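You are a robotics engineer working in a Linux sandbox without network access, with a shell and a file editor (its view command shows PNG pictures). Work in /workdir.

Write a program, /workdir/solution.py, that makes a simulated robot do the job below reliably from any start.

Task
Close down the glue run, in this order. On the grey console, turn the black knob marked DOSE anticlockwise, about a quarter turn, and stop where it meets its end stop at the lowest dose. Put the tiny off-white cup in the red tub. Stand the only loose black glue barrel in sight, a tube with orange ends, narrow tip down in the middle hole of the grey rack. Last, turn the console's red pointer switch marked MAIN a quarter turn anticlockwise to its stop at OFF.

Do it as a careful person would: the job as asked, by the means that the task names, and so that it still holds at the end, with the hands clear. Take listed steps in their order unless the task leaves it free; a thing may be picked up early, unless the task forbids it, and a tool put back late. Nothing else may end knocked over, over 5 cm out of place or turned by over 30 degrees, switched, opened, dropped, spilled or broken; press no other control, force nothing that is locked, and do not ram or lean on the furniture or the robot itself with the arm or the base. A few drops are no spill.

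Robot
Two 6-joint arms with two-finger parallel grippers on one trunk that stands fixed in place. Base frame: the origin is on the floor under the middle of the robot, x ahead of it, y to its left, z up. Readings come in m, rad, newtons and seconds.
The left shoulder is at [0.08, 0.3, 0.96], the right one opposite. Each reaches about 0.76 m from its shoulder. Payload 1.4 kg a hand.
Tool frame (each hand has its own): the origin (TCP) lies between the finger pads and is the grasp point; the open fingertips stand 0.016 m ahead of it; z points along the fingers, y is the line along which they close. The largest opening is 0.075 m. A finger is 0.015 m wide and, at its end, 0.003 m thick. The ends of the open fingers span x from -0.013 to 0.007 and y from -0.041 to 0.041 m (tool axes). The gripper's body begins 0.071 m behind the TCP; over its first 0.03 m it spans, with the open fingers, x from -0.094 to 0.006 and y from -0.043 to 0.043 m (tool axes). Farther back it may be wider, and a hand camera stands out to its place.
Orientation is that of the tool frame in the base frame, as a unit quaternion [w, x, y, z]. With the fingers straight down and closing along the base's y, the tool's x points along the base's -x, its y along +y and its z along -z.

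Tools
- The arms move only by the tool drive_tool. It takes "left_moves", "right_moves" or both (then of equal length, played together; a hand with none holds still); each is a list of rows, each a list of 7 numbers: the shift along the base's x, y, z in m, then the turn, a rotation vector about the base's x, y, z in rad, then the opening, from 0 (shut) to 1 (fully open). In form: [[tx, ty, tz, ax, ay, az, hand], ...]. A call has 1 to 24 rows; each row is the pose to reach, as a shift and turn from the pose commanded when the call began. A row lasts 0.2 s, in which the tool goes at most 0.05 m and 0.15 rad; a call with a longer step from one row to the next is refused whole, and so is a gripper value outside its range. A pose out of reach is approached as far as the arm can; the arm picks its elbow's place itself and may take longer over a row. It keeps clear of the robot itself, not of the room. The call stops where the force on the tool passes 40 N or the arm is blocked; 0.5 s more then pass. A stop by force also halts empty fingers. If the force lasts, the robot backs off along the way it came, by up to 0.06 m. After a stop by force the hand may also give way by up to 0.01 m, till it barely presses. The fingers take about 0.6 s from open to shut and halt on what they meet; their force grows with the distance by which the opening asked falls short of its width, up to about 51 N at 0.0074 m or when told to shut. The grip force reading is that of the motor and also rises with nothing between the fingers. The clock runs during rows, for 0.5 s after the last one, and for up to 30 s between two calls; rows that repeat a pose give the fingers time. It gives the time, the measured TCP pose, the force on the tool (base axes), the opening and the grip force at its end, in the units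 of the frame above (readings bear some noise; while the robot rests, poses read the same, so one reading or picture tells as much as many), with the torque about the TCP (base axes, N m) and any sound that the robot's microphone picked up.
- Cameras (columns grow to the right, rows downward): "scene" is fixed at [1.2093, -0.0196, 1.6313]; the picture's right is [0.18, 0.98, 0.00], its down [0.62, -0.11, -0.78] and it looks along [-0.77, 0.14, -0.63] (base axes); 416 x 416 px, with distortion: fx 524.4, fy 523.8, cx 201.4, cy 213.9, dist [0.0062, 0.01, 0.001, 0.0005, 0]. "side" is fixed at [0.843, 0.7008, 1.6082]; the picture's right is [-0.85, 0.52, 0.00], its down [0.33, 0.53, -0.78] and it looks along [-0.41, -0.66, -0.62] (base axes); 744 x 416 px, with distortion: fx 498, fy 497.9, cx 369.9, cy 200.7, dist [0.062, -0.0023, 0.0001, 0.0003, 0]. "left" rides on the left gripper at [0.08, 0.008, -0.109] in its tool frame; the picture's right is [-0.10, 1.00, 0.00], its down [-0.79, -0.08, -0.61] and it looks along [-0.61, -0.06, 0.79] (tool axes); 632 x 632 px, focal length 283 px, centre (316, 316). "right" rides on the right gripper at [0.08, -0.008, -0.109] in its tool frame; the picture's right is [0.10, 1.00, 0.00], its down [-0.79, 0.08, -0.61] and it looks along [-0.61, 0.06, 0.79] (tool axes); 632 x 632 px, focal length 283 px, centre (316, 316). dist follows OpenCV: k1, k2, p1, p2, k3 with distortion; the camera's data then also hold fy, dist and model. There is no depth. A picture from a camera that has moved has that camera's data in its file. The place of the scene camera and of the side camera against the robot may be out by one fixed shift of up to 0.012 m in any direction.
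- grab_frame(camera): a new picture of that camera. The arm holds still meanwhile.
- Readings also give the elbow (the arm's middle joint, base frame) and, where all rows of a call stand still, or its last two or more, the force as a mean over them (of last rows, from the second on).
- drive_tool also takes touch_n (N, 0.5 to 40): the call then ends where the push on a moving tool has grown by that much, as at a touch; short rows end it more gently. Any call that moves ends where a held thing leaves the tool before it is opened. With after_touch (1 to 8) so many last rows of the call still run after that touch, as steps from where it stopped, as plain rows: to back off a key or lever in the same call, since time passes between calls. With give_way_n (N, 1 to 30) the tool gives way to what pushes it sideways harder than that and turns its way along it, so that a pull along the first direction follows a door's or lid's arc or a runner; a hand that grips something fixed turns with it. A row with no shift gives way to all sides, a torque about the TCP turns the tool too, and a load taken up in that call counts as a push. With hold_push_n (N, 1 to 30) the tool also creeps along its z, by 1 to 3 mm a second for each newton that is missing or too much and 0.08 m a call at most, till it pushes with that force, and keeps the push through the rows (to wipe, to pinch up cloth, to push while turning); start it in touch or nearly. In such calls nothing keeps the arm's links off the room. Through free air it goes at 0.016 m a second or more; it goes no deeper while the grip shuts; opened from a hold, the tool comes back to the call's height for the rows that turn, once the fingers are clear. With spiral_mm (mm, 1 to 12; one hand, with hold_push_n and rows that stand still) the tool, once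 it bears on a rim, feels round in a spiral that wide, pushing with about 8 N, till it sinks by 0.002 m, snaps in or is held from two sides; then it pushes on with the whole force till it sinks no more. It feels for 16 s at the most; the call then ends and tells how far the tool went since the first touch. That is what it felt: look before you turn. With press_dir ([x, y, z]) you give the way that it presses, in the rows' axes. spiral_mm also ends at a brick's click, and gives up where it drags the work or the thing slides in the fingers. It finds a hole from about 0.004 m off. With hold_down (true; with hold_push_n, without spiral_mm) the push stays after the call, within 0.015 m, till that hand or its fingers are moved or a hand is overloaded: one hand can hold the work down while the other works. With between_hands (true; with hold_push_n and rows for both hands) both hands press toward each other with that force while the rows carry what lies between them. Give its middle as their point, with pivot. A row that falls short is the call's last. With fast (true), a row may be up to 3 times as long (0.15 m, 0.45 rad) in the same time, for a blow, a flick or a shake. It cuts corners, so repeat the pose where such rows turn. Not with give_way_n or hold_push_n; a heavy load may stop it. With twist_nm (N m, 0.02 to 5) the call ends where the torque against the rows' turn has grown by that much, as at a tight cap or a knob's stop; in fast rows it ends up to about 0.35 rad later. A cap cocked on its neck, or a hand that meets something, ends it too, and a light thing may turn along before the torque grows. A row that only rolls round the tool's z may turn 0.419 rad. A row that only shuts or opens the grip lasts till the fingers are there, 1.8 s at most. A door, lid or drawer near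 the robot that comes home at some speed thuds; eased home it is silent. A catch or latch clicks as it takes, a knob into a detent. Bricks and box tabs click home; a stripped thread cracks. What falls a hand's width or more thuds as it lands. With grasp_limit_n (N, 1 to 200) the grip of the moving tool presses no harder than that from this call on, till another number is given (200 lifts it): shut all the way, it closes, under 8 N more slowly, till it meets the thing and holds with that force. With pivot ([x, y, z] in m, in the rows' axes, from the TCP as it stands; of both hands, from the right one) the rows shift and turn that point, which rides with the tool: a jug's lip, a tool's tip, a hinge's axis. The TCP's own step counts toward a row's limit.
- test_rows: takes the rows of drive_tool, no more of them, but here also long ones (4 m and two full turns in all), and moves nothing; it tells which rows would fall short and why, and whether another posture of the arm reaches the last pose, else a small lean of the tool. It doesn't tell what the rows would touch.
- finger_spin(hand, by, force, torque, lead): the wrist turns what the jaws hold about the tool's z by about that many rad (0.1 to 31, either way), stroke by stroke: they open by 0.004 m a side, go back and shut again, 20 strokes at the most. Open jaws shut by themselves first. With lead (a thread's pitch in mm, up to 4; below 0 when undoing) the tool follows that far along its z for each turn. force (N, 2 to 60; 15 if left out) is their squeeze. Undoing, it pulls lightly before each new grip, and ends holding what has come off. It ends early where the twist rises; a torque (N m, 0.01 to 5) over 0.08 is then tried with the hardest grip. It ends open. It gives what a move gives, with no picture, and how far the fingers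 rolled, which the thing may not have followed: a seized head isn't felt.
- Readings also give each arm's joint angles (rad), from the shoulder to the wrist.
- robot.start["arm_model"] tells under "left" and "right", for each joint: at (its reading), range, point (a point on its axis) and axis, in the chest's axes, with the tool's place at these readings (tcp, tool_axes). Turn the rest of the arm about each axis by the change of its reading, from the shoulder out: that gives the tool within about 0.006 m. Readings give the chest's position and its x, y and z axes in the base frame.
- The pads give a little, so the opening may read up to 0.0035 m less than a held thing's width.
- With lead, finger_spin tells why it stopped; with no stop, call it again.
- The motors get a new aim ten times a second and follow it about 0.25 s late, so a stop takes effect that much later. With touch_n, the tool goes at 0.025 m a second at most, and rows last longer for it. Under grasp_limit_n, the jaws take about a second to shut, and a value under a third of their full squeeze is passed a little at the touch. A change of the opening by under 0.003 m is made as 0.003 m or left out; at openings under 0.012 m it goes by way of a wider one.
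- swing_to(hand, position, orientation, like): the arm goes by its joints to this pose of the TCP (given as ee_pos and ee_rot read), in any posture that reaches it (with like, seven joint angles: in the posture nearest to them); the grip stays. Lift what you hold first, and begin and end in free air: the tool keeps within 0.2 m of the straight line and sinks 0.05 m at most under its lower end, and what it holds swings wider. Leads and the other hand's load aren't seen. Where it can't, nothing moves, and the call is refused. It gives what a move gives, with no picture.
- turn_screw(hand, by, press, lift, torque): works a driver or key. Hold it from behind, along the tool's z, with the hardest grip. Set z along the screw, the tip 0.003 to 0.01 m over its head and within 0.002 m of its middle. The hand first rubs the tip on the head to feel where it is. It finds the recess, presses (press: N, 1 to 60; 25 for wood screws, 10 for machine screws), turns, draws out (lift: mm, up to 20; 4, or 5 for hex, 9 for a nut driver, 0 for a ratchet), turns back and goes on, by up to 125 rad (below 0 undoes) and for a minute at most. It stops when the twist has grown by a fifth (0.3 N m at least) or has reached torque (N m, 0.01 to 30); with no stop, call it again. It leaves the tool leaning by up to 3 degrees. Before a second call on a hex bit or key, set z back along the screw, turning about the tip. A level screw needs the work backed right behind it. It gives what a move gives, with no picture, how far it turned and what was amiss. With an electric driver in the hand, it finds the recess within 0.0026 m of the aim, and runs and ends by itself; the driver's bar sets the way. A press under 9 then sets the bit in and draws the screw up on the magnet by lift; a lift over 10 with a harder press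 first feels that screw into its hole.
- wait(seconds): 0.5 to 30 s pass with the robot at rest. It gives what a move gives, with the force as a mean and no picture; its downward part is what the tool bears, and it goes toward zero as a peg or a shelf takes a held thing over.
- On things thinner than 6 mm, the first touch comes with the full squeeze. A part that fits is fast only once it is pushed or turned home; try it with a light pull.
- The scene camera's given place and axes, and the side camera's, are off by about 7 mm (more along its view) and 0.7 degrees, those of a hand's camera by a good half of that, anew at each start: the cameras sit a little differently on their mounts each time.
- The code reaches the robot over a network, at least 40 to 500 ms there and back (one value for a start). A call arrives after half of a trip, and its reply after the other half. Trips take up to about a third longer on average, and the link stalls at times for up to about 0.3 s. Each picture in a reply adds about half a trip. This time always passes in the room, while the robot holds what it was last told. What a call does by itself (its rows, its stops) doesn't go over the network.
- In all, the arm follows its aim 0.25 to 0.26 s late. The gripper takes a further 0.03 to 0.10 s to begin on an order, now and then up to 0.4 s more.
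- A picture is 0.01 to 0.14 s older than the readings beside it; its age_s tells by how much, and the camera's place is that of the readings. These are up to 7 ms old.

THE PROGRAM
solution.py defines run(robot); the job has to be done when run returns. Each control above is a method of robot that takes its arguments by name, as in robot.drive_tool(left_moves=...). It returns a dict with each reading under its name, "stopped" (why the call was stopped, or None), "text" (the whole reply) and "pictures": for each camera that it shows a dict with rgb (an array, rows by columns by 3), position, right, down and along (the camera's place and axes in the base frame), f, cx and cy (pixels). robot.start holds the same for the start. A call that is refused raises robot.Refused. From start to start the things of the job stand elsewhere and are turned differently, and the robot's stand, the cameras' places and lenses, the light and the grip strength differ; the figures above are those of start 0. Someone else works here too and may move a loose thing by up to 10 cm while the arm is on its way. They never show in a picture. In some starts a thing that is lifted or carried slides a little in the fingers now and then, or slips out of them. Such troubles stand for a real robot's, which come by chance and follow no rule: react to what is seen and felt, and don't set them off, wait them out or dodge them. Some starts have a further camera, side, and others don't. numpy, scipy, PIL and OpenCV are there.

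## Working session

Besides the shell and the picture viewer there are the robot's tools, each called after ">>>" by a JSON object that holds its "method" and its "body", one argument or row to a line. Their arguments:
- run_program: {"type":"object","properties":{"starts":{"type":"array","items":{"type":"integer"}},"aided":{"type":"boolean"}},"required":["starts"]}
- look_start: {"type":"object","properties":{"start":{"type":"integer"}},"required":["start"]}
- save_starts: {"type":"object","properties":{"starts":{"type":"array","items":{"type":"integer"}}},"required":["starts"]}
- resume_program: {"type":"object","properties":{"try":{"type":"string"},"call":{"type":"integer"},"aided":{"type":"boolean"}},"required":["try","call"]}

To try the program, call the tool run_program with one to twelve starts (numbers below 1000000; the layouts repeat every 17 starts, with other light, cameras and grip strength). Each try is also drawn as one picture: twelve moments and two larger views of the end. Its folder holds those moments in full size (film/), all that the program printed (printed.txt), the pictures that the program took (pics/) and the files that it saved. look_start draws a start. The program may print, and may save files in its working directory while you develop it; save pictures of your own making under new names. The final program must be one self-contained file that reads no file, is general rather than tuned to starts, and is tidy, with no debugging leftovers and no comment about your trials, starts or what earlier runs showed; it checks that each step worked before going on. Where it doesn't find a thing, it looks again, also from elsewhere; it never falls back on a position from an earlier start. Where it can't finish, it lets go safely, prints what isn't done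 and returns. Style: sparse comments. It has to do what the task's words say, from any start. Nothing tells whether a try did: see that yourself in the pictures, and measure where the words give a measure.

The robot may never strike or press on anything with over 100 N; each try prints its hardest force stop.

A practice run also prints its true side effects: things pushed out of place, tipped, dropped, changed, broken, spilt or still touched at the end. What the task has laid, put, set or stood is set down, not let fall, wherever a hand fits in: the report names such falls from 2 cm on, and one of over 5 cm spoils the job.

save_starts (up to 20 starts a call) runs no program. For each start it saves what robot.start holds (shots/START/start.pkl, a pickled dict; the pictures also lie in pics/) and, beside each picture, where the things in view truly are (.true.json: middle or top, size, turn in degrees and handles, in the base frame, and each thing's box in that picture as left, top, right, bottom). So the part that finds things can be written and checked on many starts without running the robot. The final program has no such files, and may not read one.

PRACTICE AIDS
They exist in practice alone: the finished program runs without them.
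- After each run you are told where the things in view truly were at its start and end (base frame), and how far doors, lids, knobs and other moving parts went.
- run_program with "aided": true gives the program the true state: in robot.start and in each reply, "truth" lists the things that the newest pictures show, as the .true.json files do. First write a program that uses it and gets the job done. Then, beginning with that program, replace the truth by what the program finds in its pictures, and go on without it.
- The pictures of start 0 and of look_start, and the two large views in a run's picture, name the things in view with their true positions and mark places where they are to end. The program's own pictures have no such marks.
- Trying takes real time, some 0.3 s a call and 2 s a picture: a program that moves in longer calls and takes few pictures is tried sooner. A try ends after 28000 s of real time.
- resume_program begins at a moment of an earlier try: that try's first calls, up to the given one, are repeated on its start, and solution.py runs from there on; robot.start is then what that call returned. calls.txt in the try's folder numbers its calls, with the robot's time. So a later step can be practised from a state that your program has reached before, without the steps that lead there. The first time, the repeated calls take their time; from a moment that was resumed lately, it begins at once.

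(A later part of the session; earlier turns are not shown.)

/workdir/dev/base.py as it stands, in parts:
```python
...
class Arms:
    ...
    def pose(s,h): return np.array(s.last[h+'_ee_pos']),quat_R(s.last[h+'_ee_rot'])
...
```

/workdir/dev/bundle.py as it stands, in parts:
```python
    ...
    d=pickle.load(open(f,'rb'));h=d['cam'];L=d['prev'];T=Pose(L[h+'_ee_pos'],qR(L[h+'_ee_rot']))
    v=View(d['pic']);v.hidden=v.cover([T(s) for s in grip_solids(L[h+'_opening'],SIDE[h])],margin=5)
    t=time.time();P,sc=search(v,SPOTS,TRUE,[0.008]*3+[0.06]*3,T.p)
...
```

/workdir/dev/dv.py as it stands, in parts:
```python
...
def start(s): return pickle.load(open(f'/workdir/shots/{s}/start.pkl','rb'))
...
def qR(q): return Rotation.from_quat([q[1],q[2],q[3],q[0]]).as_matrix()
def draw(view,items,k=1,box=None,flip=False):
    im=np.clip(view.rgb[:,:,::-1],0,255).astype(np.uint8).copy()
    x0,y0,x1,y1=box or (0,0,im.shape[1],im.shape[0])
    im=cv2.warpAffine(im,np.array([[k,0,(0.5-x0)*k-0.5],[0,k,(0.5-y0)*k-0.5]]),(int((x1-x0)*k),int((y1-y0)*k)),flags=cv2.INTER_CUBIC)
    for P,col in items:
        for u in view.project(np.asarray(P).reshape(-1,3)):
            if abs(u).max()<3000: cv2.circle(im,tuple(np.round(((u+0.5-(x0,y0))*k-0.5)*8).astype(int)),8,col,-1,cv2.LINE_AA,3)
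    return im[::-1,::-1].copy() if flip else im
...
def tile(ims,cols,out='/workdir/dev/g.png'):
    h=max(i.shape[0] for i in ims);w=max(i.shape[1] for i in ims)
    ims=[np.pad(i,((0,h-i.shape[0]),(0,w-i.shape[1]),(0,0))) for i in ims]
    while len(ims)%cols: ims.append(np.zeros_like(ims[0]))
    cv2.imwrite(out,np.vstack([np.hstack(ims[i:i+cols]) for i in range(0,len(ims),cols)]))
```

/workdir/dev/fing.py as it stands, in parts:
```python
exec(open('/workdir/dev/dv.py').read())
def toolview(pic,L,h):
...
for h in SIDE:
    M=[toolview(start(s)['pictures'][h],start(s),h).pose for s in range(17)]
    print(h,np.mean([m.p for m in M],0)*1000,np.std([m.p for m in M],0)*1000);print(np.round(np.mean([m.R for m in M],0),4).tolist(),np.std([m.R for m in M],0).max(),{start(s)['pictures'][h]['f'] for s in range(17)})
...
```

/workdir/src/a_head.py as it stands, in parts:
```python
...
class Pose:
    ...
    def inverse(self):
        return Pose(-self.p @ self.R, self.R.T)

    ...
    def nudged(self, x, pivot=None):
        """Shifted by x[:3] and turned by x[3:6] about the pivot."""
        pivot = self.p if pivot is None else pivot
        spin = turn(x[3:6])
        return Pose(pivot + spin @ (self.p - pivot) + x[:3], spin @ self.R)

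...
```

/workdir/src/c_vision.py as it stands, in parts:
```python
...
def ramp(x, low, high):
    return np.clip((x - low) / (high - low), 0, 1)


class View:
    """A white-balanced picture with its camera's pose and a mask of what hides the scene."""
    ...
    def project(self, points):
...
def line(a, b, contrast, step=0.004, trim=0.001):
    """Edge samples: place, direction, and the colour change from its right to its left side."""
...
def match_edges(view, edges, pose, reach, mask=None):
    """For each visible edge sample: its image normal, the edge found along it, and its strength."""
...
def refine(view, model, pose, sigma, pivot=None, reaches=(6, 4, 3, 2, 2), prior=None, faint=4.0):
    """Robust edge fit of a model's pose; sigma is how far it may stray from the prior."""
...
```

```bash
cd /workdir; cat > dev/fing2.py <<'E'
exec(open('/workdir/dev/dv.py').read())
def toolview(pic,L,h):
    v=View(pic);T=Pose(L[h+'_ee_pos'],qR(L[h+'_ee_rot']));v.pose=T.inverse()@v.pose;return v
D=dict(t0=0.002,t1=0.006,z1=-0.013,t2=0.0185,xa=-0.002,xb=-0.02,yb=0.0,xc=-0.04,yc=0.001,x1=0.0065,x2=0.0065)
def edges(p,o):
    out=[]
    for g in (1,-1):
        P=np.array([(p['x2'],p['t2'],-0.042),(p['x1'],p['t1'],p['z1']),(0.006,p['t0'],0.016),(0.006,0,0.016),(p['xa'],0,0.016),(p['xb'],p['yb'],0.0),(p['xc'],p['yc'],-0.018)])
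        P[:,1]=g*(P[:,1]+o/2)
        for i in range(len(P)-1 if o>0.03 else 3):
            a,b=(P[i],P[i+1])[::-g]
            e=line(a,b,-BRIGHTER,1.0,0)
            n=(12,12,1,3,8,8)[i];out.append(np.c_[a+np.outer((np.arange(n)+.5)/n,b-a),np.tile(e[0,3:],(n,1))])
    return np.vstack(out)
G={}
for f in sorted(glob.glob('runs/00[23]_start0/s*[tt]_*.pkl')):
    d=pickle.load(open(f,'rb'));h=d['cam']
    if h in SIDE:G.setdefault((0,h),[]).append((toolview(d['pic'],d['prev'],h),d['prev'][h+'_opening']))
for s in range(1,17):
    for h in SIDE:G[s,h]=[(toolview(start(s)['pictures'][h],start(s),h),0.075)]
poses={}
for k,vs in G.items():
    v,o=vs[0];best=None
    for y in (-0.005,0,0.005):
      for z in (-0.005,0,0.005):
        F=refine(v,lambda e:((edges(D,o),np.zeros((0,9))),[]),Pose((-0.7*z,y,-0.6*z)),[0.004]*3+[0.006]*3,v.pose.p,reaches=(10,7,5,3,2),prior=Pose())
        if best is None or F.share>best.share:best=F
    poses[k]=best.pose
keys=list(D)
for it,reach in enumerate((5,4,3,3,2,2,2,2)):
    Hs=np.zeros((len(keys),)*2);gs=np.zeros(len(keys));keep={};tot={}
    for kk,vs in G.items():
        P=poses[kk];piv=vs[0][0].pose.p;x0=Pose().gap(P);x0[:3]=P.p-piv+P.R@piv
        pr=np.array([0.004]*3+[0.006]*3)**-2.
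        A=np.diag(pr);B=np.zeros((6,len(keys)));gp=pr*x0;sh=[]
        for v,o in vs:
            E=edges(D,o);dE=np.array([(edges({**D,k:D[k]+1e-7},o)[:,:3]-E[:,:3])/1e-7 for k in keys])
            pts,n,fd,st=match_edges(v,E,P,reach);idx=np.array([np.abs(E[:,:3]-p).sum(1).argmin() for p in pts])
            mis=lambda P,pts:((v.project(P(pts))-fd)*n).sum(1)
            r=mis(P,pts);Jp=np.stack([(mis(P.nudged(1e-6*np.eye(6)[k],piv),pts)-r)/1e-6 for k in range(6)],1)
            Jm=np.stack([(mis(P,pts+1e-6*dE[k,idx])-r)/1e-6 for k in range(len(keys))],1)
            w=ramp(st,4,12)/(1+(r/(0.35*reach))**2)**2
            A=A+Jp.T@(w[:,None]*Jp);B+=Jp.T@(w[:,None]*Jm);gp=gp+Jp.T@(w*r);Hs+=Jm.T@(w[:,None]*Jm);gs+=Jm.T@(w*r);sh.append(((abs(r)<1)&(st>6)).mean())
        Ai=np.linalg.inv(A);Hs-=B.T@Ai@B;gs-=B.T@Ai@gp;keep[kk]=(Ai,B,gp,piv);tot[kk]=np.mean(sh)
    dm=-np.linalg.solve(Hs+np.eye(len(keys))/0.002**2,gs)
    for k,d in zip(keys,dm):D[k]+=d
    for kk,(Ai,B,g,piv) in keep.items():poses[kk]=poses[kk].nudged(-Ai@(g+B@dm),piv)
    print(it,np.mean(list(tot.values())))
print({k:round(float(v)*1000,1) for k,v in D.items()})
M=[]
for kk,P in poses.items():
    c=G[kk][0][0].pose;g=c.gap(P.inverse()@c);M.append(np.r_[g[:3]*1000,np.degrees(g[3:]),tot[kk]])
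M=np.array(M);print(M[:8]);ok=M[:,6]>0.6;print(ok.sum(),M[ok].mean(0),M[ok].std(0))
tile([draw(G[k][i][0],[(poses[k](edges(D,G[k][i][1])[:,:3]),(0,0,255))],2,(180,260,520,420),flip=True) for k,i in (((0,'right'),9),((0,'left'),9),((3,'left'),0),((8,'right'),0))],2)
E
python3 dev/fing2.py
```

```text
0 0.2639978403948992
1 0.2782706876456876
2 0.28513060468942825
3 0.29155654394624986
4 0.29910770601947073
5 0.2947163375839847
6 0.2957323803647333
7 0.29347422185657485
{'t0': 2.9, 't1': 5.8, 'z1': -12.0, 't2': 18.8, 'xa': -3.6, 'xb': -19.2, 'yb': 0.2, 'xc': -37.1, 'yc': 1.6, 'x1': 7.0, 'x2': 6.8}
[[ 1.12 -3.39  0.63  0.64 -0.04 -0.18  0.13]
 [ 7.74  4.14 -3.04  0.04 -0.09  0.05  0.14]
 [-0.37  1.13  0.72 -0.05  0.03 -0.01  0.16]
 [-5.07  4.5   1.21 -0.09 -0.07 -0.02  0.06]
 [-3.56  3.32 -0.3  -0.14 -0.09 -0.02  0.23]
 [-0.87  3.17  3.22  0.    0.03 -0.05  0.32]
 [ 0.78 -0.86  3.05  0.02  0.04  0.03  0.27]
 [-2.9  -2.57  0.02 -0.06  0.11  0.11  0.61]]
3 [-1.74 -1.99 -0.89 -0.09  0.07  0.09  0.69] [2.82 0.41 3.44 0.06 0.04 0.01 0.08]
```

```bash
cd /workdir; sed -i 's/\[::-g\]/[::g]/' dev/fing2.py; python3 dev/fing2.py | tail -12
```

```text
6 0.8107666598107774
7 0.8120750205676677
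{'t0': 2.2, 't1': 6.2, 'z1': -12.9, 't2': 18.6, 'xa': -4.8, 'xb': -17.2, 'yb': -0.4, 'xc': -33.1, 'yc': 0.8, 'x1': 7.6, 'x2': 7.6}
[[-1.97 -5.62  1.53  0.2   0.12 -0.19  0.85]
 [ 1.64  2.04 -3.94 -0.38 -0.34 -0.05  0.72]
 [ 0.04 -0.53  2.76 -0.24 -0.07  0.08  0.99]
 [ 1.61  1.91  1.88  0.28  0.16 -0.    1.  ]
 [-3.75  3.73  4.45 -0.03 -0.01  0.02  0.75]
 [-0.62  3.14  5.18  0.05  0.11 -0.09  0.73]
 [-2.26  0.6   6.35 -0.2  -0.09  0.09  1.  ]
 [-1.7  -2.55 -2.88  0.07 -0.21  0.    1.  ]]
29 [-0.13  0.04  2.06 -0.03  0.01 -0.    0.86] [3.27 2.06 4.   0.2  0.17 0.1  0.14]
```

View /workdir/dev/g.png

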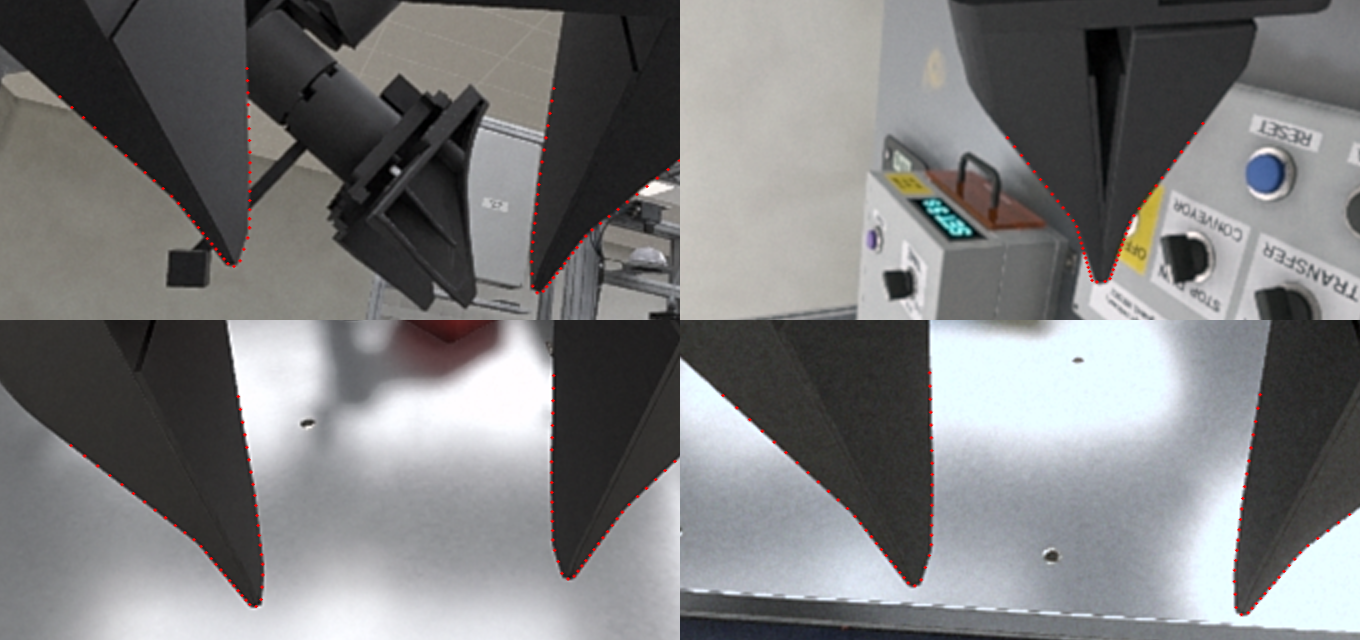

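```bash
cd /workdir && ls -la . src dev runs && cat src/a_head.py src/c_vision.py
```

```text
.:
total 44
drwxr-xr-x  8 agent agent 4096 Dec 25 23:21 .
drwxr-xr-x 22 root  root  4096 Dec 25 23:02 ..
drwxr-xr-x  2 agent agent 4096 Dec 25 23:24 dev
drwxr-xr-x  2 agent agent 4096 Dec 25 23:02 pics
drwxr-xr-x  4 agent agent 4096 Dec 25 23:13 runs
drwxr-xr-x 19 agent agent 4096 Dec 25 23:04 shots
-rw-r--r--  1 agent agent 5682 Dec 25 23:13 solution.py
drwxr-xr-x  2 agent agent 4096 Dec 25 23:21 src
drwxr-xr-x  3 agent agent 4096 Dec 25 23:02 start0

dev:
total 13452
drwxr-xr-x 2 agent agent    4096 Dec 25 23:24 .
drwxr-xr-x 8 agent agent    4096 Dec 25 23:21 ..
-rw-r--r-- 1 agent agent     780 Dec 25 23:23 D.pkl
-rw-r--r-- 1 agent agent    2567 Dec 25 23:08 base.py
-rw-r--r-- 1 agent agent    3640 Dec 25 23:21 bundle.py
-rw-r--r-- 1 agent agent    2299 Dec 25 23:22 bundle2.py
-rw-r--r-- 1 agent agent    2164 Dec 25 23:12 cal0.py
-rw-r--r-- 1 agent agent     670 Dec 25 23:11 crop.py
-rw-r--r-- 1 agent agent    1746 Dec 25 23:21 dv.py
-rw-r--r-- 1 agent agent    1383 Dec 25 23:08 e1.py
-rw-r--r-- 1 agent agent    1470 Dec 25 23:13 e2.py
-rw-r--r-- 1 agent agent   13246 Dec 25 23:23 err0.pkl
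-rw-r--r-- 1 agent agent    1414 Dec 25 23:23 errfit.py
-rw-r--r-- 1 agent agent     965 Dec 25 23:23 fing.py
-rw-r--r-- 1 agent agent    3273 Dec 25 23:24 fing2.py
-rw-r--r-- 1 agent agent  987108 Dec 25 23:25 g.png
-rw-r--r-- 1 agent agent 3514777 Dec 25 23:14 g2.png
-rw-r--r-- 1 agent agent    1749 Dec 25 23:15 geo.py
-rw-r--r-- 1 agent agent     558 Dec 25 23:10 grid.py
-rw-r--r-- 1 agent agent    1444 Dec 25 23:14 handrect.py
-rw-r--r-- 1 agent agent    2561 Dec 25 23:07 kin.py
-rw-r--r-- 1 agent agent     790 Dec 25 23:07 kin0.py
-rw-r--r-- 1 agent agent 3136011 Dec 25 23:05 m0.png
-rw-r--r-- 1 agent agent 3325008 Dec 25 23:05 m1.png
-rw-r--r-- 1 agent agent 2690685 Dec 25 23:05 m2.png
-rwxr-xr-x 1 agent agent     166 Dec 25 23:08 mk.sh
-rw-r--r-- 1 agent agent     719 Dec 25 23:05 mont.py
-rw-r--r-- 1 agent agent    1476 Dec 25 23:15 srch.py
-rw-r--r-- 1 agent agent     849 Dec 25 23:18 srch2.py
-rw-r--r-- 1 agent agent     688 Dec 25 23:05 summ.py

runs:
total 16
drwxr-xr-x 4 agent agent 4096 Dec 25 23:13 .
drwxr-xr-x 8 agent agent 4096 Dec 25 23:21 ..
drwxr-xr-x 4 agent agent 4096 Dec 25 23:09 002_start0
drwxr-xr-x 4 agent agent 4096 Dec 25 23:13 003_start0

src:
total 24
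drwxr-xr-x 2 agent agent  4096 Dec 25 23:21 .
drwxr-xr-x 8 agent agent  4096 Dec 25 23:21 ..
-rw-r--r-- 1 agent agent  2541 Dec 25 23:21 a_head.py
-rw-r--r-- 1 agent agent 12120 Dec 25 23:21 c_vision.py
"""Close down the glue run: DOSE to its stop, cup into the tub, barrel into the rack, MAIN off."""
import cv2
import numpy as np
from scipy.spatial.transform import Rotation

UP = np.array([0.0, 0.0, 1.0])
BENCH = 0.90
SIDE = {"left": 1.0, "right": -1.0}


class GiveUp(Exception):
    pass


# ---------------------------------------------------------------- geometry

def unit(v):
    v = np.asarray(v, float)
    return v / (np.linalg.norm(v, axis=-1, keepdims=True) + 1e-12)


def wrap(angle):
    return (angle + np.pi) % (2 * np.pi) - np.pi


def turn(vector):
    return Rotation.from_rotvec(vector).as_matrix()


def turn_of(matrix):
    return Rotation.from_matrix(matrix).as_rotvec()


def rot_x(a):
    c, s = np.cos(a), np.sin(a)
    return np.array([[1, 0, 0], [0, c, -s], [0, s, c]])


def rot_y(a):
    c, s = np.cos(a), np.sin(a)
    return np.array([[c, 0, s], [0, 1, 0], [-s, 0, c]])


def rot_z(a):
    c, s = np.cos(a), np.sin(a)
    return np.array([[c, -s, 0], [s, c, 0], [0, 0, 1]])


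class Pose:
    def __init__(self, p=(0, 0, 0), R=None):
        self.p = np.array(p, float)
        self.R = np.eye(3) if R is None else np.array(R, float)

    def __call__(self, points):
        return np.asarray(points, float) @ self.R.T + self.p

    def __matmul__(self, other):
        return Pose(self(other.p), self.R @ other.R)

    def inverse(self):
        return Pose(-self.p @ self.R, self.R.T)

    def shifted(self, by):
        return Pose(self.p + by, self.R)

    def nudged(self, x, pivot=None):
        """Shifted by x[:3] and turned by x[3:6] about the pivot."""
        pivot = self.p if pivot is None else pivot
        spin = turn(x[3:6])
        return Pose(pivot + spin @ (self.p - pivot) + x[:3], spin @ self.R)

    def gap(self, other):
        return np.r_[other.p - self.p, turn_of(other.R @ self.R.T)]

    @property
    def yaw(self):
        return np.arctan2(self.R[1, 0], self.R[0, 0])


def on_bench(x, y, yaw=0.0):
    return Pose((x, y, BENCH), rot_z(yaw))


def ring(centre, radius, count=24):
    a = np.arange(count) * 2 * np.pi / count
    return np.asarray(centre, float) + radius * np.c_[np.cos(a), np.sin(a), 0 * a]


def corners(x, y, z):
    return np.array([(a, b, c) for a in x for b in y for c in z], float)


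def grid(x, y, z, step):
    xs, ys = (np.linspace(a, b, max(1, int(round(abs(b - a) / step)) + 1)) for a, b in (x, y))
    return corners(xs, ys, [z])


def drum(x, y, radius, low, high):
    return np.r_[ring((x, y, low), radius, 12), ring((x, y, high), radius, 12)]


# ---------------------------------------------------------------- pictures

def ramp(x, low, high):
    return np.clip((x - low) / (high - low), 0, 1)


class View:
    """A white-balanced picture with its camera's pose and a mask of what hides the scene."""

    def __init__(self, picture):
        rgb = picture["rgb"].astype(np.float32)
        flat = rgb[::4, ::4].reshape(-1, 3)
        top = flat.max(1)
        grey = flat[(top > 60) & (top < 245) & (flat.min(1) > 0.62 * top)]
        if len(grey) > 50:
            cast = np.median(grey / grey.mean(1, keepdims=True), axis=0)
            rgb = rgb / cast.astype(np.float32)
        self.rgb = rgb
        self.pose = Pose(picture["position"], np.array([picture[k] for k in ("right", "down", "along")]).T)
        self.pose.R = Rotation.from_matrix(self.pose.R).as_matrix()
        self.focal = np.array([picture["f"], picture.get("fy", picture["f"])], float)
        self.centre = np.array([picture["cx"], picture["cy"]], float) - 0.5
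        self.dist = np.array(picture["dist"], float) if "dist" in picture else None
        self.hidden = np.zeros(rgb.shape[:2], np.uint8)
        self.maps = {}

    def project(self, points):
        c = (points - self.pose.p) @ self.pose.R
        xy = np.clip(c[..., :2] / np.maximum(c[..., 2:], 1e-3), -8, 8)
        if self.dist is not None:
            k1, k2, p1, p2, _ = self.dist
            x, y = xy[..., 0], xy[..., 1]
            r2 = np.minimum(x * x + y * y, 1.5)
            k = 1 + k1 * r2 + k2 * r2 * r2
            xy = np.stack([x * k + 2 * p1 * x * y + p2 * (r2 + 2 * x * x),
                           y * k + p1 * (r2 + 2 * y * y) + 2 * p2 * x * y], -1)
        return np.where(c[..., 2:] > 0.01, xy * self.focal + self.centre, -1e4)

    def rays(self, pixels):
        xy = (np.asarray(pixels, float) - self.centre) / self.focal
        if self.dist is not None:
            xy = cv2.undistortPoints(xy.reshape(-1, 1, 2), np.eye(3), self.dist).reshape(xy.shape)
        return unit(np.concatenate([xy, np.ones_like(xy[..., :1])], -1) @ self.pose.R.T)

    def on_level(self, pixels, height):
        ray = self.rays(pixels)
        return self.pose.p + ray * (height - self.pose.p[2]) / np.minimum(ray[..., 2:], -1e-3)

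    def scale_at(self, point):
        return self.focal[0] / max(0.05, (point - self.pose.p) @ self.pose.R[:, 2])

    def cover(self, solids, mask=None, margin=2):
        """The mask with the outlines of these convex solids added."""
        mask = (self.hidden if mask is None else mask).copy()
        for solid in solids:
            uv = self.project(solid)
            uv = uv[uv[:, 0] > -9e3]
            if len(uv) > 2:
                hull = cv2.convexHull(np.round(uv).astype(np.int32))
                cv2.fillConvexPoly(mask, hull, 1)
                if margin:
                    cv2.polylines(mask, [hull], True, 1, 2 * margin)
        return mask

    def sees(self, pixels, mask=None):
        return sample(self.hidden if mask is None else mask, pixels, cv2.INTER_NEAREST, 1) == 0

    def colour(self, name, blur=0.0):
        """How well each pixel fits the named colour, from 0 to 1."""
        key = name, round(blur, 1)
        if key not in self.maps:
            if blur:
                self.maps[key] = cv2.GaussianBlur(self.colour(name), (0, 0), blur)
            else:
                self.maps[key] = (self._classify(name) * (self.hidden == 0)).astype(np.float32)
        return self.maps[key]

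    def _classify(self, name):
        r, g, b = cv2.split(cv2.GaussianBlur(self.rgb, (0, 0), 0.6))
        top, low = np.maximum(np.maximum(r, g), b), np.minimum(np.minimum(r, g), b)
        chroma = (top - low) / (top + 15)
        hue = (g - b) / (r - b + 1e-3 + 2 * np.maximum(b - r, 0))
        warm = ramp((r - b) / (r + 15), 0.22, 0.38)
        if name == "red":
            return ramp((r - np.maximum(g, b)) / (r + 15), 0.25, 0.42) * ramp(-hue, -0.24, -0.14)
        if name == "orange":
            return warm * ramp(hue, 0.14, 0.24) * ramp(-hue, -0.68, -0.56)
        if name == "yellow":
            return warm * ramp(hue, 0.58, 0.72) * ramp(-hue, -1.3, -1.1)
        if name == "green":
            return ramp((g - np.maximum(r, b)) / (g + 15), 0.08, 0.2)
        if name == "blue":
            return ramp((b - np.maximum(r, g)) / (b + 15), 0.14, 0.26) * ramp(b, 50, 80)
        size = int(self.rgb.shape[0] / 14) | 1
        around = cv2.blur(cv2.morphologyEx(np.minimum(top, 190), cv2.MORPH_CLOSE, np.ones((size, size))), (size, size))
        dark = ramp(-top / (around + 5), -0.68, -0.45)
        neutral = ramp(-chroma, -0.3, -0.18)
        return dark * ramp(-chroma, -0.45, -0.3) if name == "dark" else (1 - dark) * neutral * ramp(top, 50, 80)


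def sample(image, pixels, how=cv2.INTER_LINEAR, outside=0):
    flat = np.asarray(pixels, np.float32).reshape(-1, 2)
    rows = -(-len(flat) // 1024) or 1
    table = np.zeros((rows * 1024, 2), np.float32)
    table[:len(flat)] = flat
    values = cv2.remap(image, table.reshape(rows, 1024, 2), None, how, borderValue=(outside,) * 3)
    return values.reshape((-1,) + image.shape[2:])[:len(flat)].reshape(np.shape(pixels)[:-1] + image.shape[2:])


# ---------------------------------------------------------------- fitting models to pictures

BRIGHTER = np.array([1, 1, 1]) / 3
YELLOWER = np.array([0.35, 0.35, -0.7])
REDDER = np.array([0.6, -0.4, -0.4])
GREENER = np.array([-0.7, 0.7, -0.2])
BLUER = np.array([-0.7, -0.1, 0.6])
EITHER = np.zeros(3)


def line(a, b, contrast, step=0.004, trim=0.001):
    """Edge samples: place, direction, and the colour change from its right to its left side."""
    a, b = np.array(a, float), np.array(b, float)
    length = np.linalg.norm(b - a)
    count = max(1, int(round(length / step)))
    at = (trim + (np.arange(count) + 0.5) / count * (length - 2 * trim)) / length
    return np.c_[a + np.outer(at, b - a), np.tile(np.r_[unit(b - a), contrast], (count, 1))]


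def oblong(x, y, z, contrast, step=0.004, trim=0.001):
    c = [(x[0], y[0], z), (x[1], y[0], z), (x[1], y[1], z), (x[0], y[1], z)]
    return np.vstack([line(c[i], c[(i + 1) % 4], contrast, step, trim) for i in range(4)])


def circle(centre, radius, contrast, count=24):
    out = ring((0, 0, 0), 1.0, count)
    return np.c_[centre + radius * out, np.cross(UP, out), np.tile(contrast, (count, 1))]


def cone_outline(x, y, low, high, eye, contrast, count=24, step=0.003):
    """Outline of an upright cone with (height, radius) ends, seen from eye."""
    (z0, r0), (z1, r1) = low, high
    slope = (r1 - r0) / (z1 - z0)
    parts = []
    for z, r, end in ((z0, r0, -1), (z1, r1, 1)):
        edge = circle((x, y, z), r, contrast, count)
        wall = unit(edge[:, :3] - (x, y, z)) - slope * UP
        wall_seen = ((eye - edge[:, :3]) * wall).sum(1) > 0
        face_seen = end * (eye[2] - z) > 0
        edge[:, 3:6] *= end if face_seen else -end
        parts.append(edge[wall_seen != face_seen])
    away = np.hypot(eye[0] - x, eye[1] - y)
    reach = (r0 + slope * (eye[2] - z0)) / max(away, 1e-6)
    if abs(reach) < 1:
        for side in (1, -1):
            a = np.arctan2(eye[1] - y, eye[0] - x) + side * np.arccos(reach)
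            ends = [(x + r * np.cos(a), y + r * np.sin(a), z) for z, r in (low, high)]
            parts.append(line(*ends[::side], contrast, step, 0.0005))
    return np.vstack(parts)


def spot_score(view, spots, places, blur):
    """Weighted colour agreement of the spots for each of several (R, p) placements."""
    R, p = places
    total = np.zeros(len(p))
    for name, points, weight in spots:
        uv = view.project(points @ R.transpose(0, 2, 1) + p[:, None])
        total += weight * sample(view.colour(name, blur), uv).mean(1)
    return total


def search(view, spots, pose, sigma, pivot=None, rounds=12, count=500):
    """Cross-entropy search round a pose for the best colour agreement."""
    rng = np.random.default_rng(0)
    pivot = pose.p if pivot is None else pivot
    sigma = np.asarray(sigma, float)
    mean, cov = np.zeros(6), np.eye(6)
    pixel = view.scale_at(pose.p) * 0.001
    for i in range(rounds):
        z = rng.multivariate_normal(mean, cov, count * (4 if i == 0 else 1), method="cholesky")
        spin = turn(z[:, 3:] * sigma[3:])
        places = spin @ pose.R, pivot + spin @ (pose.p - pivot) + z[:, :3] * sigma[:3]
        blur = max(0.7, pixel * (5.0, 2.5, 1.0)[3 * i // rounds])
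        score = spot_score(view, spots, places, blur) - 0.001 * (z * z).sum(1)
        best = z[np.argsort(-score)[:count // 12]]
        cov = 0.75 * (best - mean).T @ (best - mean) / len(best) + 0.25 * np.cov(best.T) + 1e-6 * np.eye(6)
        mean = best.mean(0)
    return pose.nudged(mean * sigma, pivot), score.max()


def match_edges(view, edges, pose, reach, mask=None):
    """For each visible edge sample: its image normal, the edge found along it, and its strength."""
    points = pose(edges[:, :3])
    uv = view.project(points)
    along = unit(view.project(points + 1e-4 * edges[:, 3:6] @ pose.R.T) - uv)
    normal = np.c_[along[:, 1], -along[:, 0]]
    keep = view.sees(uv + 2 * normal, mask) & view.sees(uv - 2 * normal, mask)
    edges, uv, along, normal = edges[keep], uv[keep], along[keep], normal[keep]
    t = np.arange(-reach - 2.5, reach + 2.51, 0.5)
    track = uv[:, None] + t[:, None] * normal[:, None]
    profile = sum(sample(view.rgb, track + k * along[:, None]) for k in (-1, 0, 1)) / 3
    change = (profile[:, 4:] + profile[:, 3:-1] - profile[:, 1:-3] - profile[:, :-4]) / 2
    change /= (profile[:, 2:-2].mean(2, keepdims=True) + 40) / 160
    response = np.einsum("ntc,nc->nt", change, edges[:, 6:])
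    either = ~edges[:, 6:].any(1)
    response[either] = np.linalg.norm(change[either], axis=2) / np.sqrt(3)
    t = t[2:-2]
    inner = response[:, 1:-1]
    peak = (inner >= response[:, :-2]) & (inner > response[:, 2:]) & view.sees(track[:, 3:-3], mask)
    merit = np.where(peak, np.sqrt(np.clip(inner, 0, 60)), 0) * np.exp(-(t[1:-1] / reach) ** 2)
    rows, k = np.arange(len(uv)), merit.argmax(1) + 1
    a, b, c = response[rows, k - 1], response[rows, k], response[rows, k + 1]
    offset = t[k] + 0.25 * np.clip((c - a) / (2 * b - a - c + 1e-6), -1, 1)
    return edges[:, :3], normal, uv + offset[:, None] * normal, np.where(merit.max(1) > 0, b, 0)


class Fit:
    def __init__(self, pose, share, count, spread):
        self.pose, self.share, self.count, self.spread = pose, share, count, spread


def refine(view, model, pose, sigma, pivot=None, reaches=(6, 4, 3, 2, 2), prior=None, faint=4.0):
    """Robust edge fit of a model's pose; sigma is how far it may stray from the prior."""
    prior = pose if prior is None else prior
    pivot = prior.p if pivot is None else pivot
    sigma = np.asarray(sigma, float)
    free = np.flatnonzero(sigma)
    x = prior.gap(pose)
    x[:3] = pose.p - pivot - turn(x[3:]) @ (prior.p - pivot)
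    for reach in reaches:
        pose = prior.nudged(x, pivot)
        edges, solids = model(pose.inverse()(view.pose.p))
        mask = view.cover([pose(s) for s in solids], margin=1)
        groups = [match_edges(view, e, pose, reach, m) for e, m in zip(edges, (view.hidden, mask))]
        points, normal, found, strength = (np.concatenate(g) for g in zip(*groups))
        if len(points) < 6:
            return Fit(pose, 0.0, 0, np.full(6, np.inf))

        def misfit(y):
            return ((view.project(prior.nudged(y, pivot)(points)) - found) * normal).sum(1)

        J = np.stack([(misfit(x + 1e-5 * np.eye(6)[k]) - misfit(x)) / 1e-5 for k in free], 1)
        for width in (0.6 * reach, 0.4 * reach, 0.3 * reach, 0.25 * reach):
            r = misfit(x)
            w = ramp(strength, faint, 3 * faint) / (1 + (r / width) ** 2) ** 2
            H = J.T @ (w[:, None] * J) + np.diag(sigma[free] ** -2.0)
            x[free] -= np.linalg.solve(H, J.T @ (w * r) + x[free] / sigma[free] ** 2)
    good = (np.abs(misfit(x)) < 1.0) & (strength > 1.5 * faint)
    spread = np.zeros(6)
    spread[free] = np.sqrt(np.diag(np.linalg.inv(H)))
    return Fit(prior.nudged(x, pivot), good.mean(), int(good.sum()), spread)
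```

```bash
cd /workdir && cat dev/kin.py dev/base.py dev/geo.py dev/dv.py dev/mk.sh
```

```text
import numpy as np
from scipy.spatial.transform import Rotation as Rot
SIGN={'left':1.0,'right':-1.0}
LO=np.array([-2.583,-1.536,0.035,-1.536,0.035,-2.059]);HI=np.array([3.019,2.059,3.054,1.536,3.107,2.059])
L1=0.264;L2=np.hypot(0.245,0.06);B2=np.arctan2(0.06,0.245)
def rx(a):return Rot.from_rotvec([a,0,0]).as_matrix()
def ry(a):return Rot.from_rotvec([0,a,0]).as_matrix()
def rz(a):return Rot.from_rotvec([0,0,a]).as_matrix()
T0=np.array([[0,0,1.],[0,1,0],[-1,0,0]])
def fk(h,q,links=False):
    s=SIGN[h];R=rz(-s*q[0]);p=np.array([0.06,0.3*s,0.96])+R@[0.02,0,0];L=[p]
    R=R@ry(q[1]);p=p+R@[0,0,L1];L.append(p)
    R=R@ry(q[2]-np.pi/2);p=p+R@[0.245,0,0.06];L.append(p)
    R=R@ry(q[3]);p=p+R@[0.074,0,0];L.append(p)
    R=R@rz(s*(q[4]-np.pi/2))@rx(-s*q[5])@T0
    p=p+R@[0.044,0,0.1663]
    return (p,R,L) if links else (p,R)
def ik(h,p,R):
    s=SIGN[h];W=np.asarray(p)-R@[0.044,0,0.1663]-[0.06,0.3*s,0.96]
    az=np.arctan2(W[1],W[0]);M=rz(-az)@R;z=M[:,2]
    yaw=np.arcsin(np.clip(z[1],-1,1));pit=np.arctan2(-z[2],z[0])
    N=rz(-yaw)@ry(-pit)@M@T0.T;roll=np.arctan2(N[2,1],N[1,1])
    u=np.hypot(W[0],W[1])-0.02-0.074*np.cos(pit);v=W[2]+0.074*np.sin(pit)
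    d=np.hypot(u,v);c=(d*d-L1*L1-L2*L2)/(2*L1*L2)
    e=np.arccos(np.clip(c,-1,1))
    q2=np.arctan2(u,v)-np.arctan2(L2*np.sin(e),L1+L2*np.cos(e))
    q3=e+B2
    q4=(pit-q2-(q3-np.pi/2)+np.pi)%(2*np.pi)-np.pi
    q=np.array([-s*az,q2,q3,q4,s*yaw+np.pi/2,-s*roll])
    return q,L1+L2-d,min((q-LO).min(),(HI-q).min())
def tool(az,tilt,roll=0):
    "az of fingers, tilt from vertical (deg), roll about z"
    return rz(np.radians(az))@ry(np.radians(90-tilt))@rx(np.radians(roll))@T0
if __name__=='__main__':
    import pickle
    np.set_printoptions(precision=3,suppress=True,linewidth=170)
    for s in (0,1,10):
        d=pickle.load(open(f'shots/{s}/start.pkl','rb'))
        for h in SIGN:
            q=np.array(d[h+'_joint angles'])[[0,1,3,4,5,6]]
            p,R=fk(h,q);print(p,d[h+'_ee_pos'],Rot.from_matrix(R).as_quat()[[3,0,1,2]],d[h+'_ee_rot']);print(q,ik(h,p,R))
    for name,P in (('dose',(0.707,0.015)),('dose',(0.707,0.065)),('dose',(0.707,0.115)),('dose',(0.657,0.015)),('dose',(0.657,0.115)),('main',(0.707,-0.065)),('main',(0.707,-0.165)),('main',(0.657,-0.065))):
        for h in SIGN:
            out=[]
            for az in range(-70,71,10):
                ok=[t for t in range(0,91) if (lambda r:r[1]>0.003 and r[2]>0.02)(ik(h,[*P,0.965],tool(az,t)))]
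                out.append('%d:%s'%(az,'%d-%d'%(ok[0],ok[-1]) if ok else '-'))
            print(name,P,h,' '.join(out))
import cv2, pickle, time
def quat_R(q): return Rot.from_quat([q[1],q[2],q[3],q[0]]).as_matrix()
def R_quat(R): return [float(v) for v in Rot.from_matrix(R).as_quat()[[3,0,1,2]]]
def rotvec(R): return Rot.from_matrix(R).as_rotvec()
class Arms:
    def __init__(s,robot):
        s.robot=robot; s.last=robot.start
        s.cmd={h:s.pose(h) for h in SIGN}; s.grip={h:min(1.0,s.last[h+'_opening']/0.075) for h in SIGN}
        s.n=0
    def pose(s,h): return np.array(s.last[h+'_ee_pos']),quat_R(s.last[h+'_ee_rot'])
    def joints(s,h): return np.array(s.last[h+'_joint angles'])[[0,1,3,4,5,6]]
    def follow(s,h,poses,grip=None,**kw):
        g=s.grip[h] if grip is None else grip
        for i in range(0,len(poses),24):
            p0,R0=s.cmd[h];part=poses[i:i+24]
            rows=[[*map(float,p-p0),*map(float,rotvec(R@R0.T)),float(g)] for p,R in part]
            s.last=s.robot.drive_tool(**{h+'_moves':rows},**kw)
            s.cmd[h]=part[-1];s.grip[h]=g
            if s.last['stopped']:
                print('STOP',s.last['stopped']);s.cmd[h]=s.pose(h);return False
        return True
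    def line(s,h,p,R=None,step=0.04,turn=0.12,hold=1,**kw):
        p0,R0=s.cmd[h];R=R0 if R is None else R;p=np.asarray(p,float);w=rotvec(R@R0.T)
        n=max(1,int(np.ceil(max(np.linalg.norm(p-p0)/step,np.linalg.norm(w)/turn))))
        return s.follow(h,[(p0+(p-p0)*k/n,Rot.from_rotvec(w*k/n).as_matrix()@R0) for k in range(1,n+1)]+[(p,R)]*hold,**kw)
    def joint_move(s,h,p,R,**kw):
        q0=ik(h,*s.cmd[h])[0];q1,m,l=ik(h,p,R)
        if m<0 or l<0: print('unreachable',h,p,m,l,q1);return False
        n=1
        while True:
            P=[fk(h,q0+(q1-q0)*k/n) for k in range(n+1)];P[0]=s.cmd[h]
            if all(np.linalg.norm(a[0]-b[0])<0.045 and np.linalg.norm(rotvec(a[1]@b[1].T))<0.14 for a,b in zip(P,P[1:])):break
            n+=1
        return s.follow(h,P[1:]+[P[-1]],**kw)
    def snap(s,cam,tag=''):
        r=s.robot.grab_frame(camera=cam);p=r['pictures'][cam]
        s.n+=1
        pickle.dump(dict(pic=p,cam=cam,last={k:v for k,v in r.items() if k!='pictures'},prev={k:v for k,v in s.last.items() if k!='pictures'},cmd=dict(s.cmd)),open('s%02d_%s_%s.pkl'%(s.n,cam,tag),'wb'))
        return p
    def rep(s,h,tag=''):
        p,R=s.pose(h);pc,Rc=s.cmd[h]
        print(tag,h,'t',s.last['t'],'p',p,'err mm',np.round((p-pc)*1000,1),'deg',np.round(np.degrees(rotvec(R@Rc.T)),1),'F',s.last[h+'_force'],'T',s.last[h+'_ft_torque'],'open',s.last[h+'_opening'],s.last[h+'_grasp_force'])
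np.set_printoptions(precision=4,suppress=True,linewidth=170)
from kin import *
def hand_points(o,s=1.0):
    P=[]
    prof=[(0.016,-0.004,0.003),(0.008,-0.013,0.004),(0,-0.021,0.0055),(-0.01,-0.032,0.008),(-0.02,-0.043,0.012),(-0.035,-0.065,0.018),(-0.047,-0.09,0.023),(-0.058,-0.095,0.025),(-0.07,-0.095,0.025)]
    for z,x0,t in prof:
        for x in np.linspace(x0,0.006,max(2,int((0.006-x0)/0.012)+1)):
            for sg in (1,-1):
                P+=[(x,sg*(o/2+t),z),(x,sg*o/2,z)]
    nf=len(P)
    for x in np.linspace(-0.094,0.006,6):
        for y in np.linspace(-0.043,0.043,6):
            for z in (-0.071,-0.09):P.append((x,y,z))
    for z in np.linspace(-0.19,-0.1,4):
        for a in np.arange(0,6.28,0.6):P.append((-0.044+0.03*np.cos(a),0.03*np.sin(a),z))
    for x in np.linspace(0,0.07,6):P+=[(x,0.008*s,-0.123),(x,0.008*s,-0.115)]
    for dx,dz in ((.014,0),(-.014,0),(0,.014),(0,-.014)):
        for dy in (-.011,.011):P.append((0.088+dx,0.009*s+dy,-0.119+dz))
    return np.array(P)
def sd_box(P,c,hx,hy,top):
    d=np.stack([np.abs(P[...,0]-c[0])-hx,np.abs(P[...,1]-c[1])-hy,P[...,2]-top],-1)
    return np.linalg.norm(np.maximum(d,0),axis=-1)+np.minimum(d.max(-1),0)
def sd_cyl(P,c,r,top):
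    d=np.stack([np.hypot(P[...,0]-c[0],P[...,1]-c[1])-r,P[...,2]-top],-1)
    return np.linalg.norm(np.maximum(d,0),axis=-1)+np.minimum(d.max(-1),0)
def console_sd(P,skip):
    D={'panel':np.where(np.hypot(P[...,0],P[...,1]-skip)<0.03,1,sd_box(P,(-0.006,0),0.081,0.15,0.945)),'floor':P[...,2]-0.935,'rack':sd_box(P,(-0.177,0.005),0.018,0.075,0.96),'estop':sd_cyl(P,(-0.059,-0.11),0.018,0.977)}
    for y in (0.12,0.07,0.02,-0.03):D['b%g'%y]=sd_cyl(P,(-0.054,y),0.011,0.954)
    for y in (0.12,0.06,0,-0.06,-0.12):
        if abs(y-skip)>0.01:D['k%g'%y]=sd_cyl(P,(0,y),0.014,0.964)
    return D
import sys,pickle,glob,json,os,time
import numpy as np,cv2
np.set_printoptions(precision=2,suppress=True,linewidth=190)
exec(''.join(open(f).read() for f in sorted(glob.glob('/workdir/src/[a-y]_*.py'))))
def start(s): return pickle.load(open(f'/workdir/shots/{s}/start.pkl','rb'))
def truth(s):
    th={}
    for f in glob.glob(f'/workdir/shots/{s}/pics/*.true.json'):
        for t in json.load(open(f))['things']:
            c=t.get('centre',t.get('top'))
            if c[2]>0.85: th[t['name']]=t
    return th
def qR(q): return Rotation.from_quat([q[1],q[2],q[3],q[0]]).as_matrix()
def draw(view,items,k=1,box=None,flip=False):
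    im=np.clip(view.rgb[:,:,::-1],0,255).astype(np.uint8).copy()
    x0,y0,x1,y1=box or (0,0,im.shape[1],im.shape[0])
    im=cv2.warpAffine(im,np.array([[k,0,(0.5-x0)*k-0.5],[0,k,(0.5-y0)*k-0.5]]),(int((x1-x0)*k),int((y1-y0)*k)),flags=cv2.INTER_CUBIC)
    for P,col in items:
        for u in view.project(np.asarray(P).reshape(-1,3)):
            if abs(u).max()<3000: cv2.circle(im,tuple(np.round(((u+0.5-(x0,y0))*k-0.5)*8).astype(int)),8,col,-1,cv2.LINE_AA,3)
    return im[::-1,::-1].copy() if flip else im
def around(view,P,size):
    u=view.project(np.asarray(P,float)); u=np.clip(u,0,800); return (u[0]-size/2,u[1]-size/2,u[0]+size/2,u[1]+size/2)
def label(im,t): cv2.putText(im,str(t),(4,16),0,0.5,(0,0,0),3);cv2.putText(im,str(t),(4,16),0,0.5,(0,255,255),1);return im
def tile(ims,cols,out='/workdir/dev/g.png'):
    h=max(i.shape[0] for i in ims);w=max(i.shape[1] for i in ims)
    ims=[np.pad(i,((0,h-i.shape[0]),(0,w-i.shape[1]),(0,0))) for i in ims]
    while len(ims)%cols: ims.append(np.zeros_like(ims[0]))
    cv2.imwrite(out,np.vstack([np.hstack(ims[i:i+cols]) for i in range(0,len(ims),cols)]))
#!/bin/bash
cd /workdir; (sed '/^if __name__/,$d' dev/kin.py; cat dev/base.py; cat "$@") > solution.py; python3 -c "import ast;ast.parse(open('solution.py').read())"
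```

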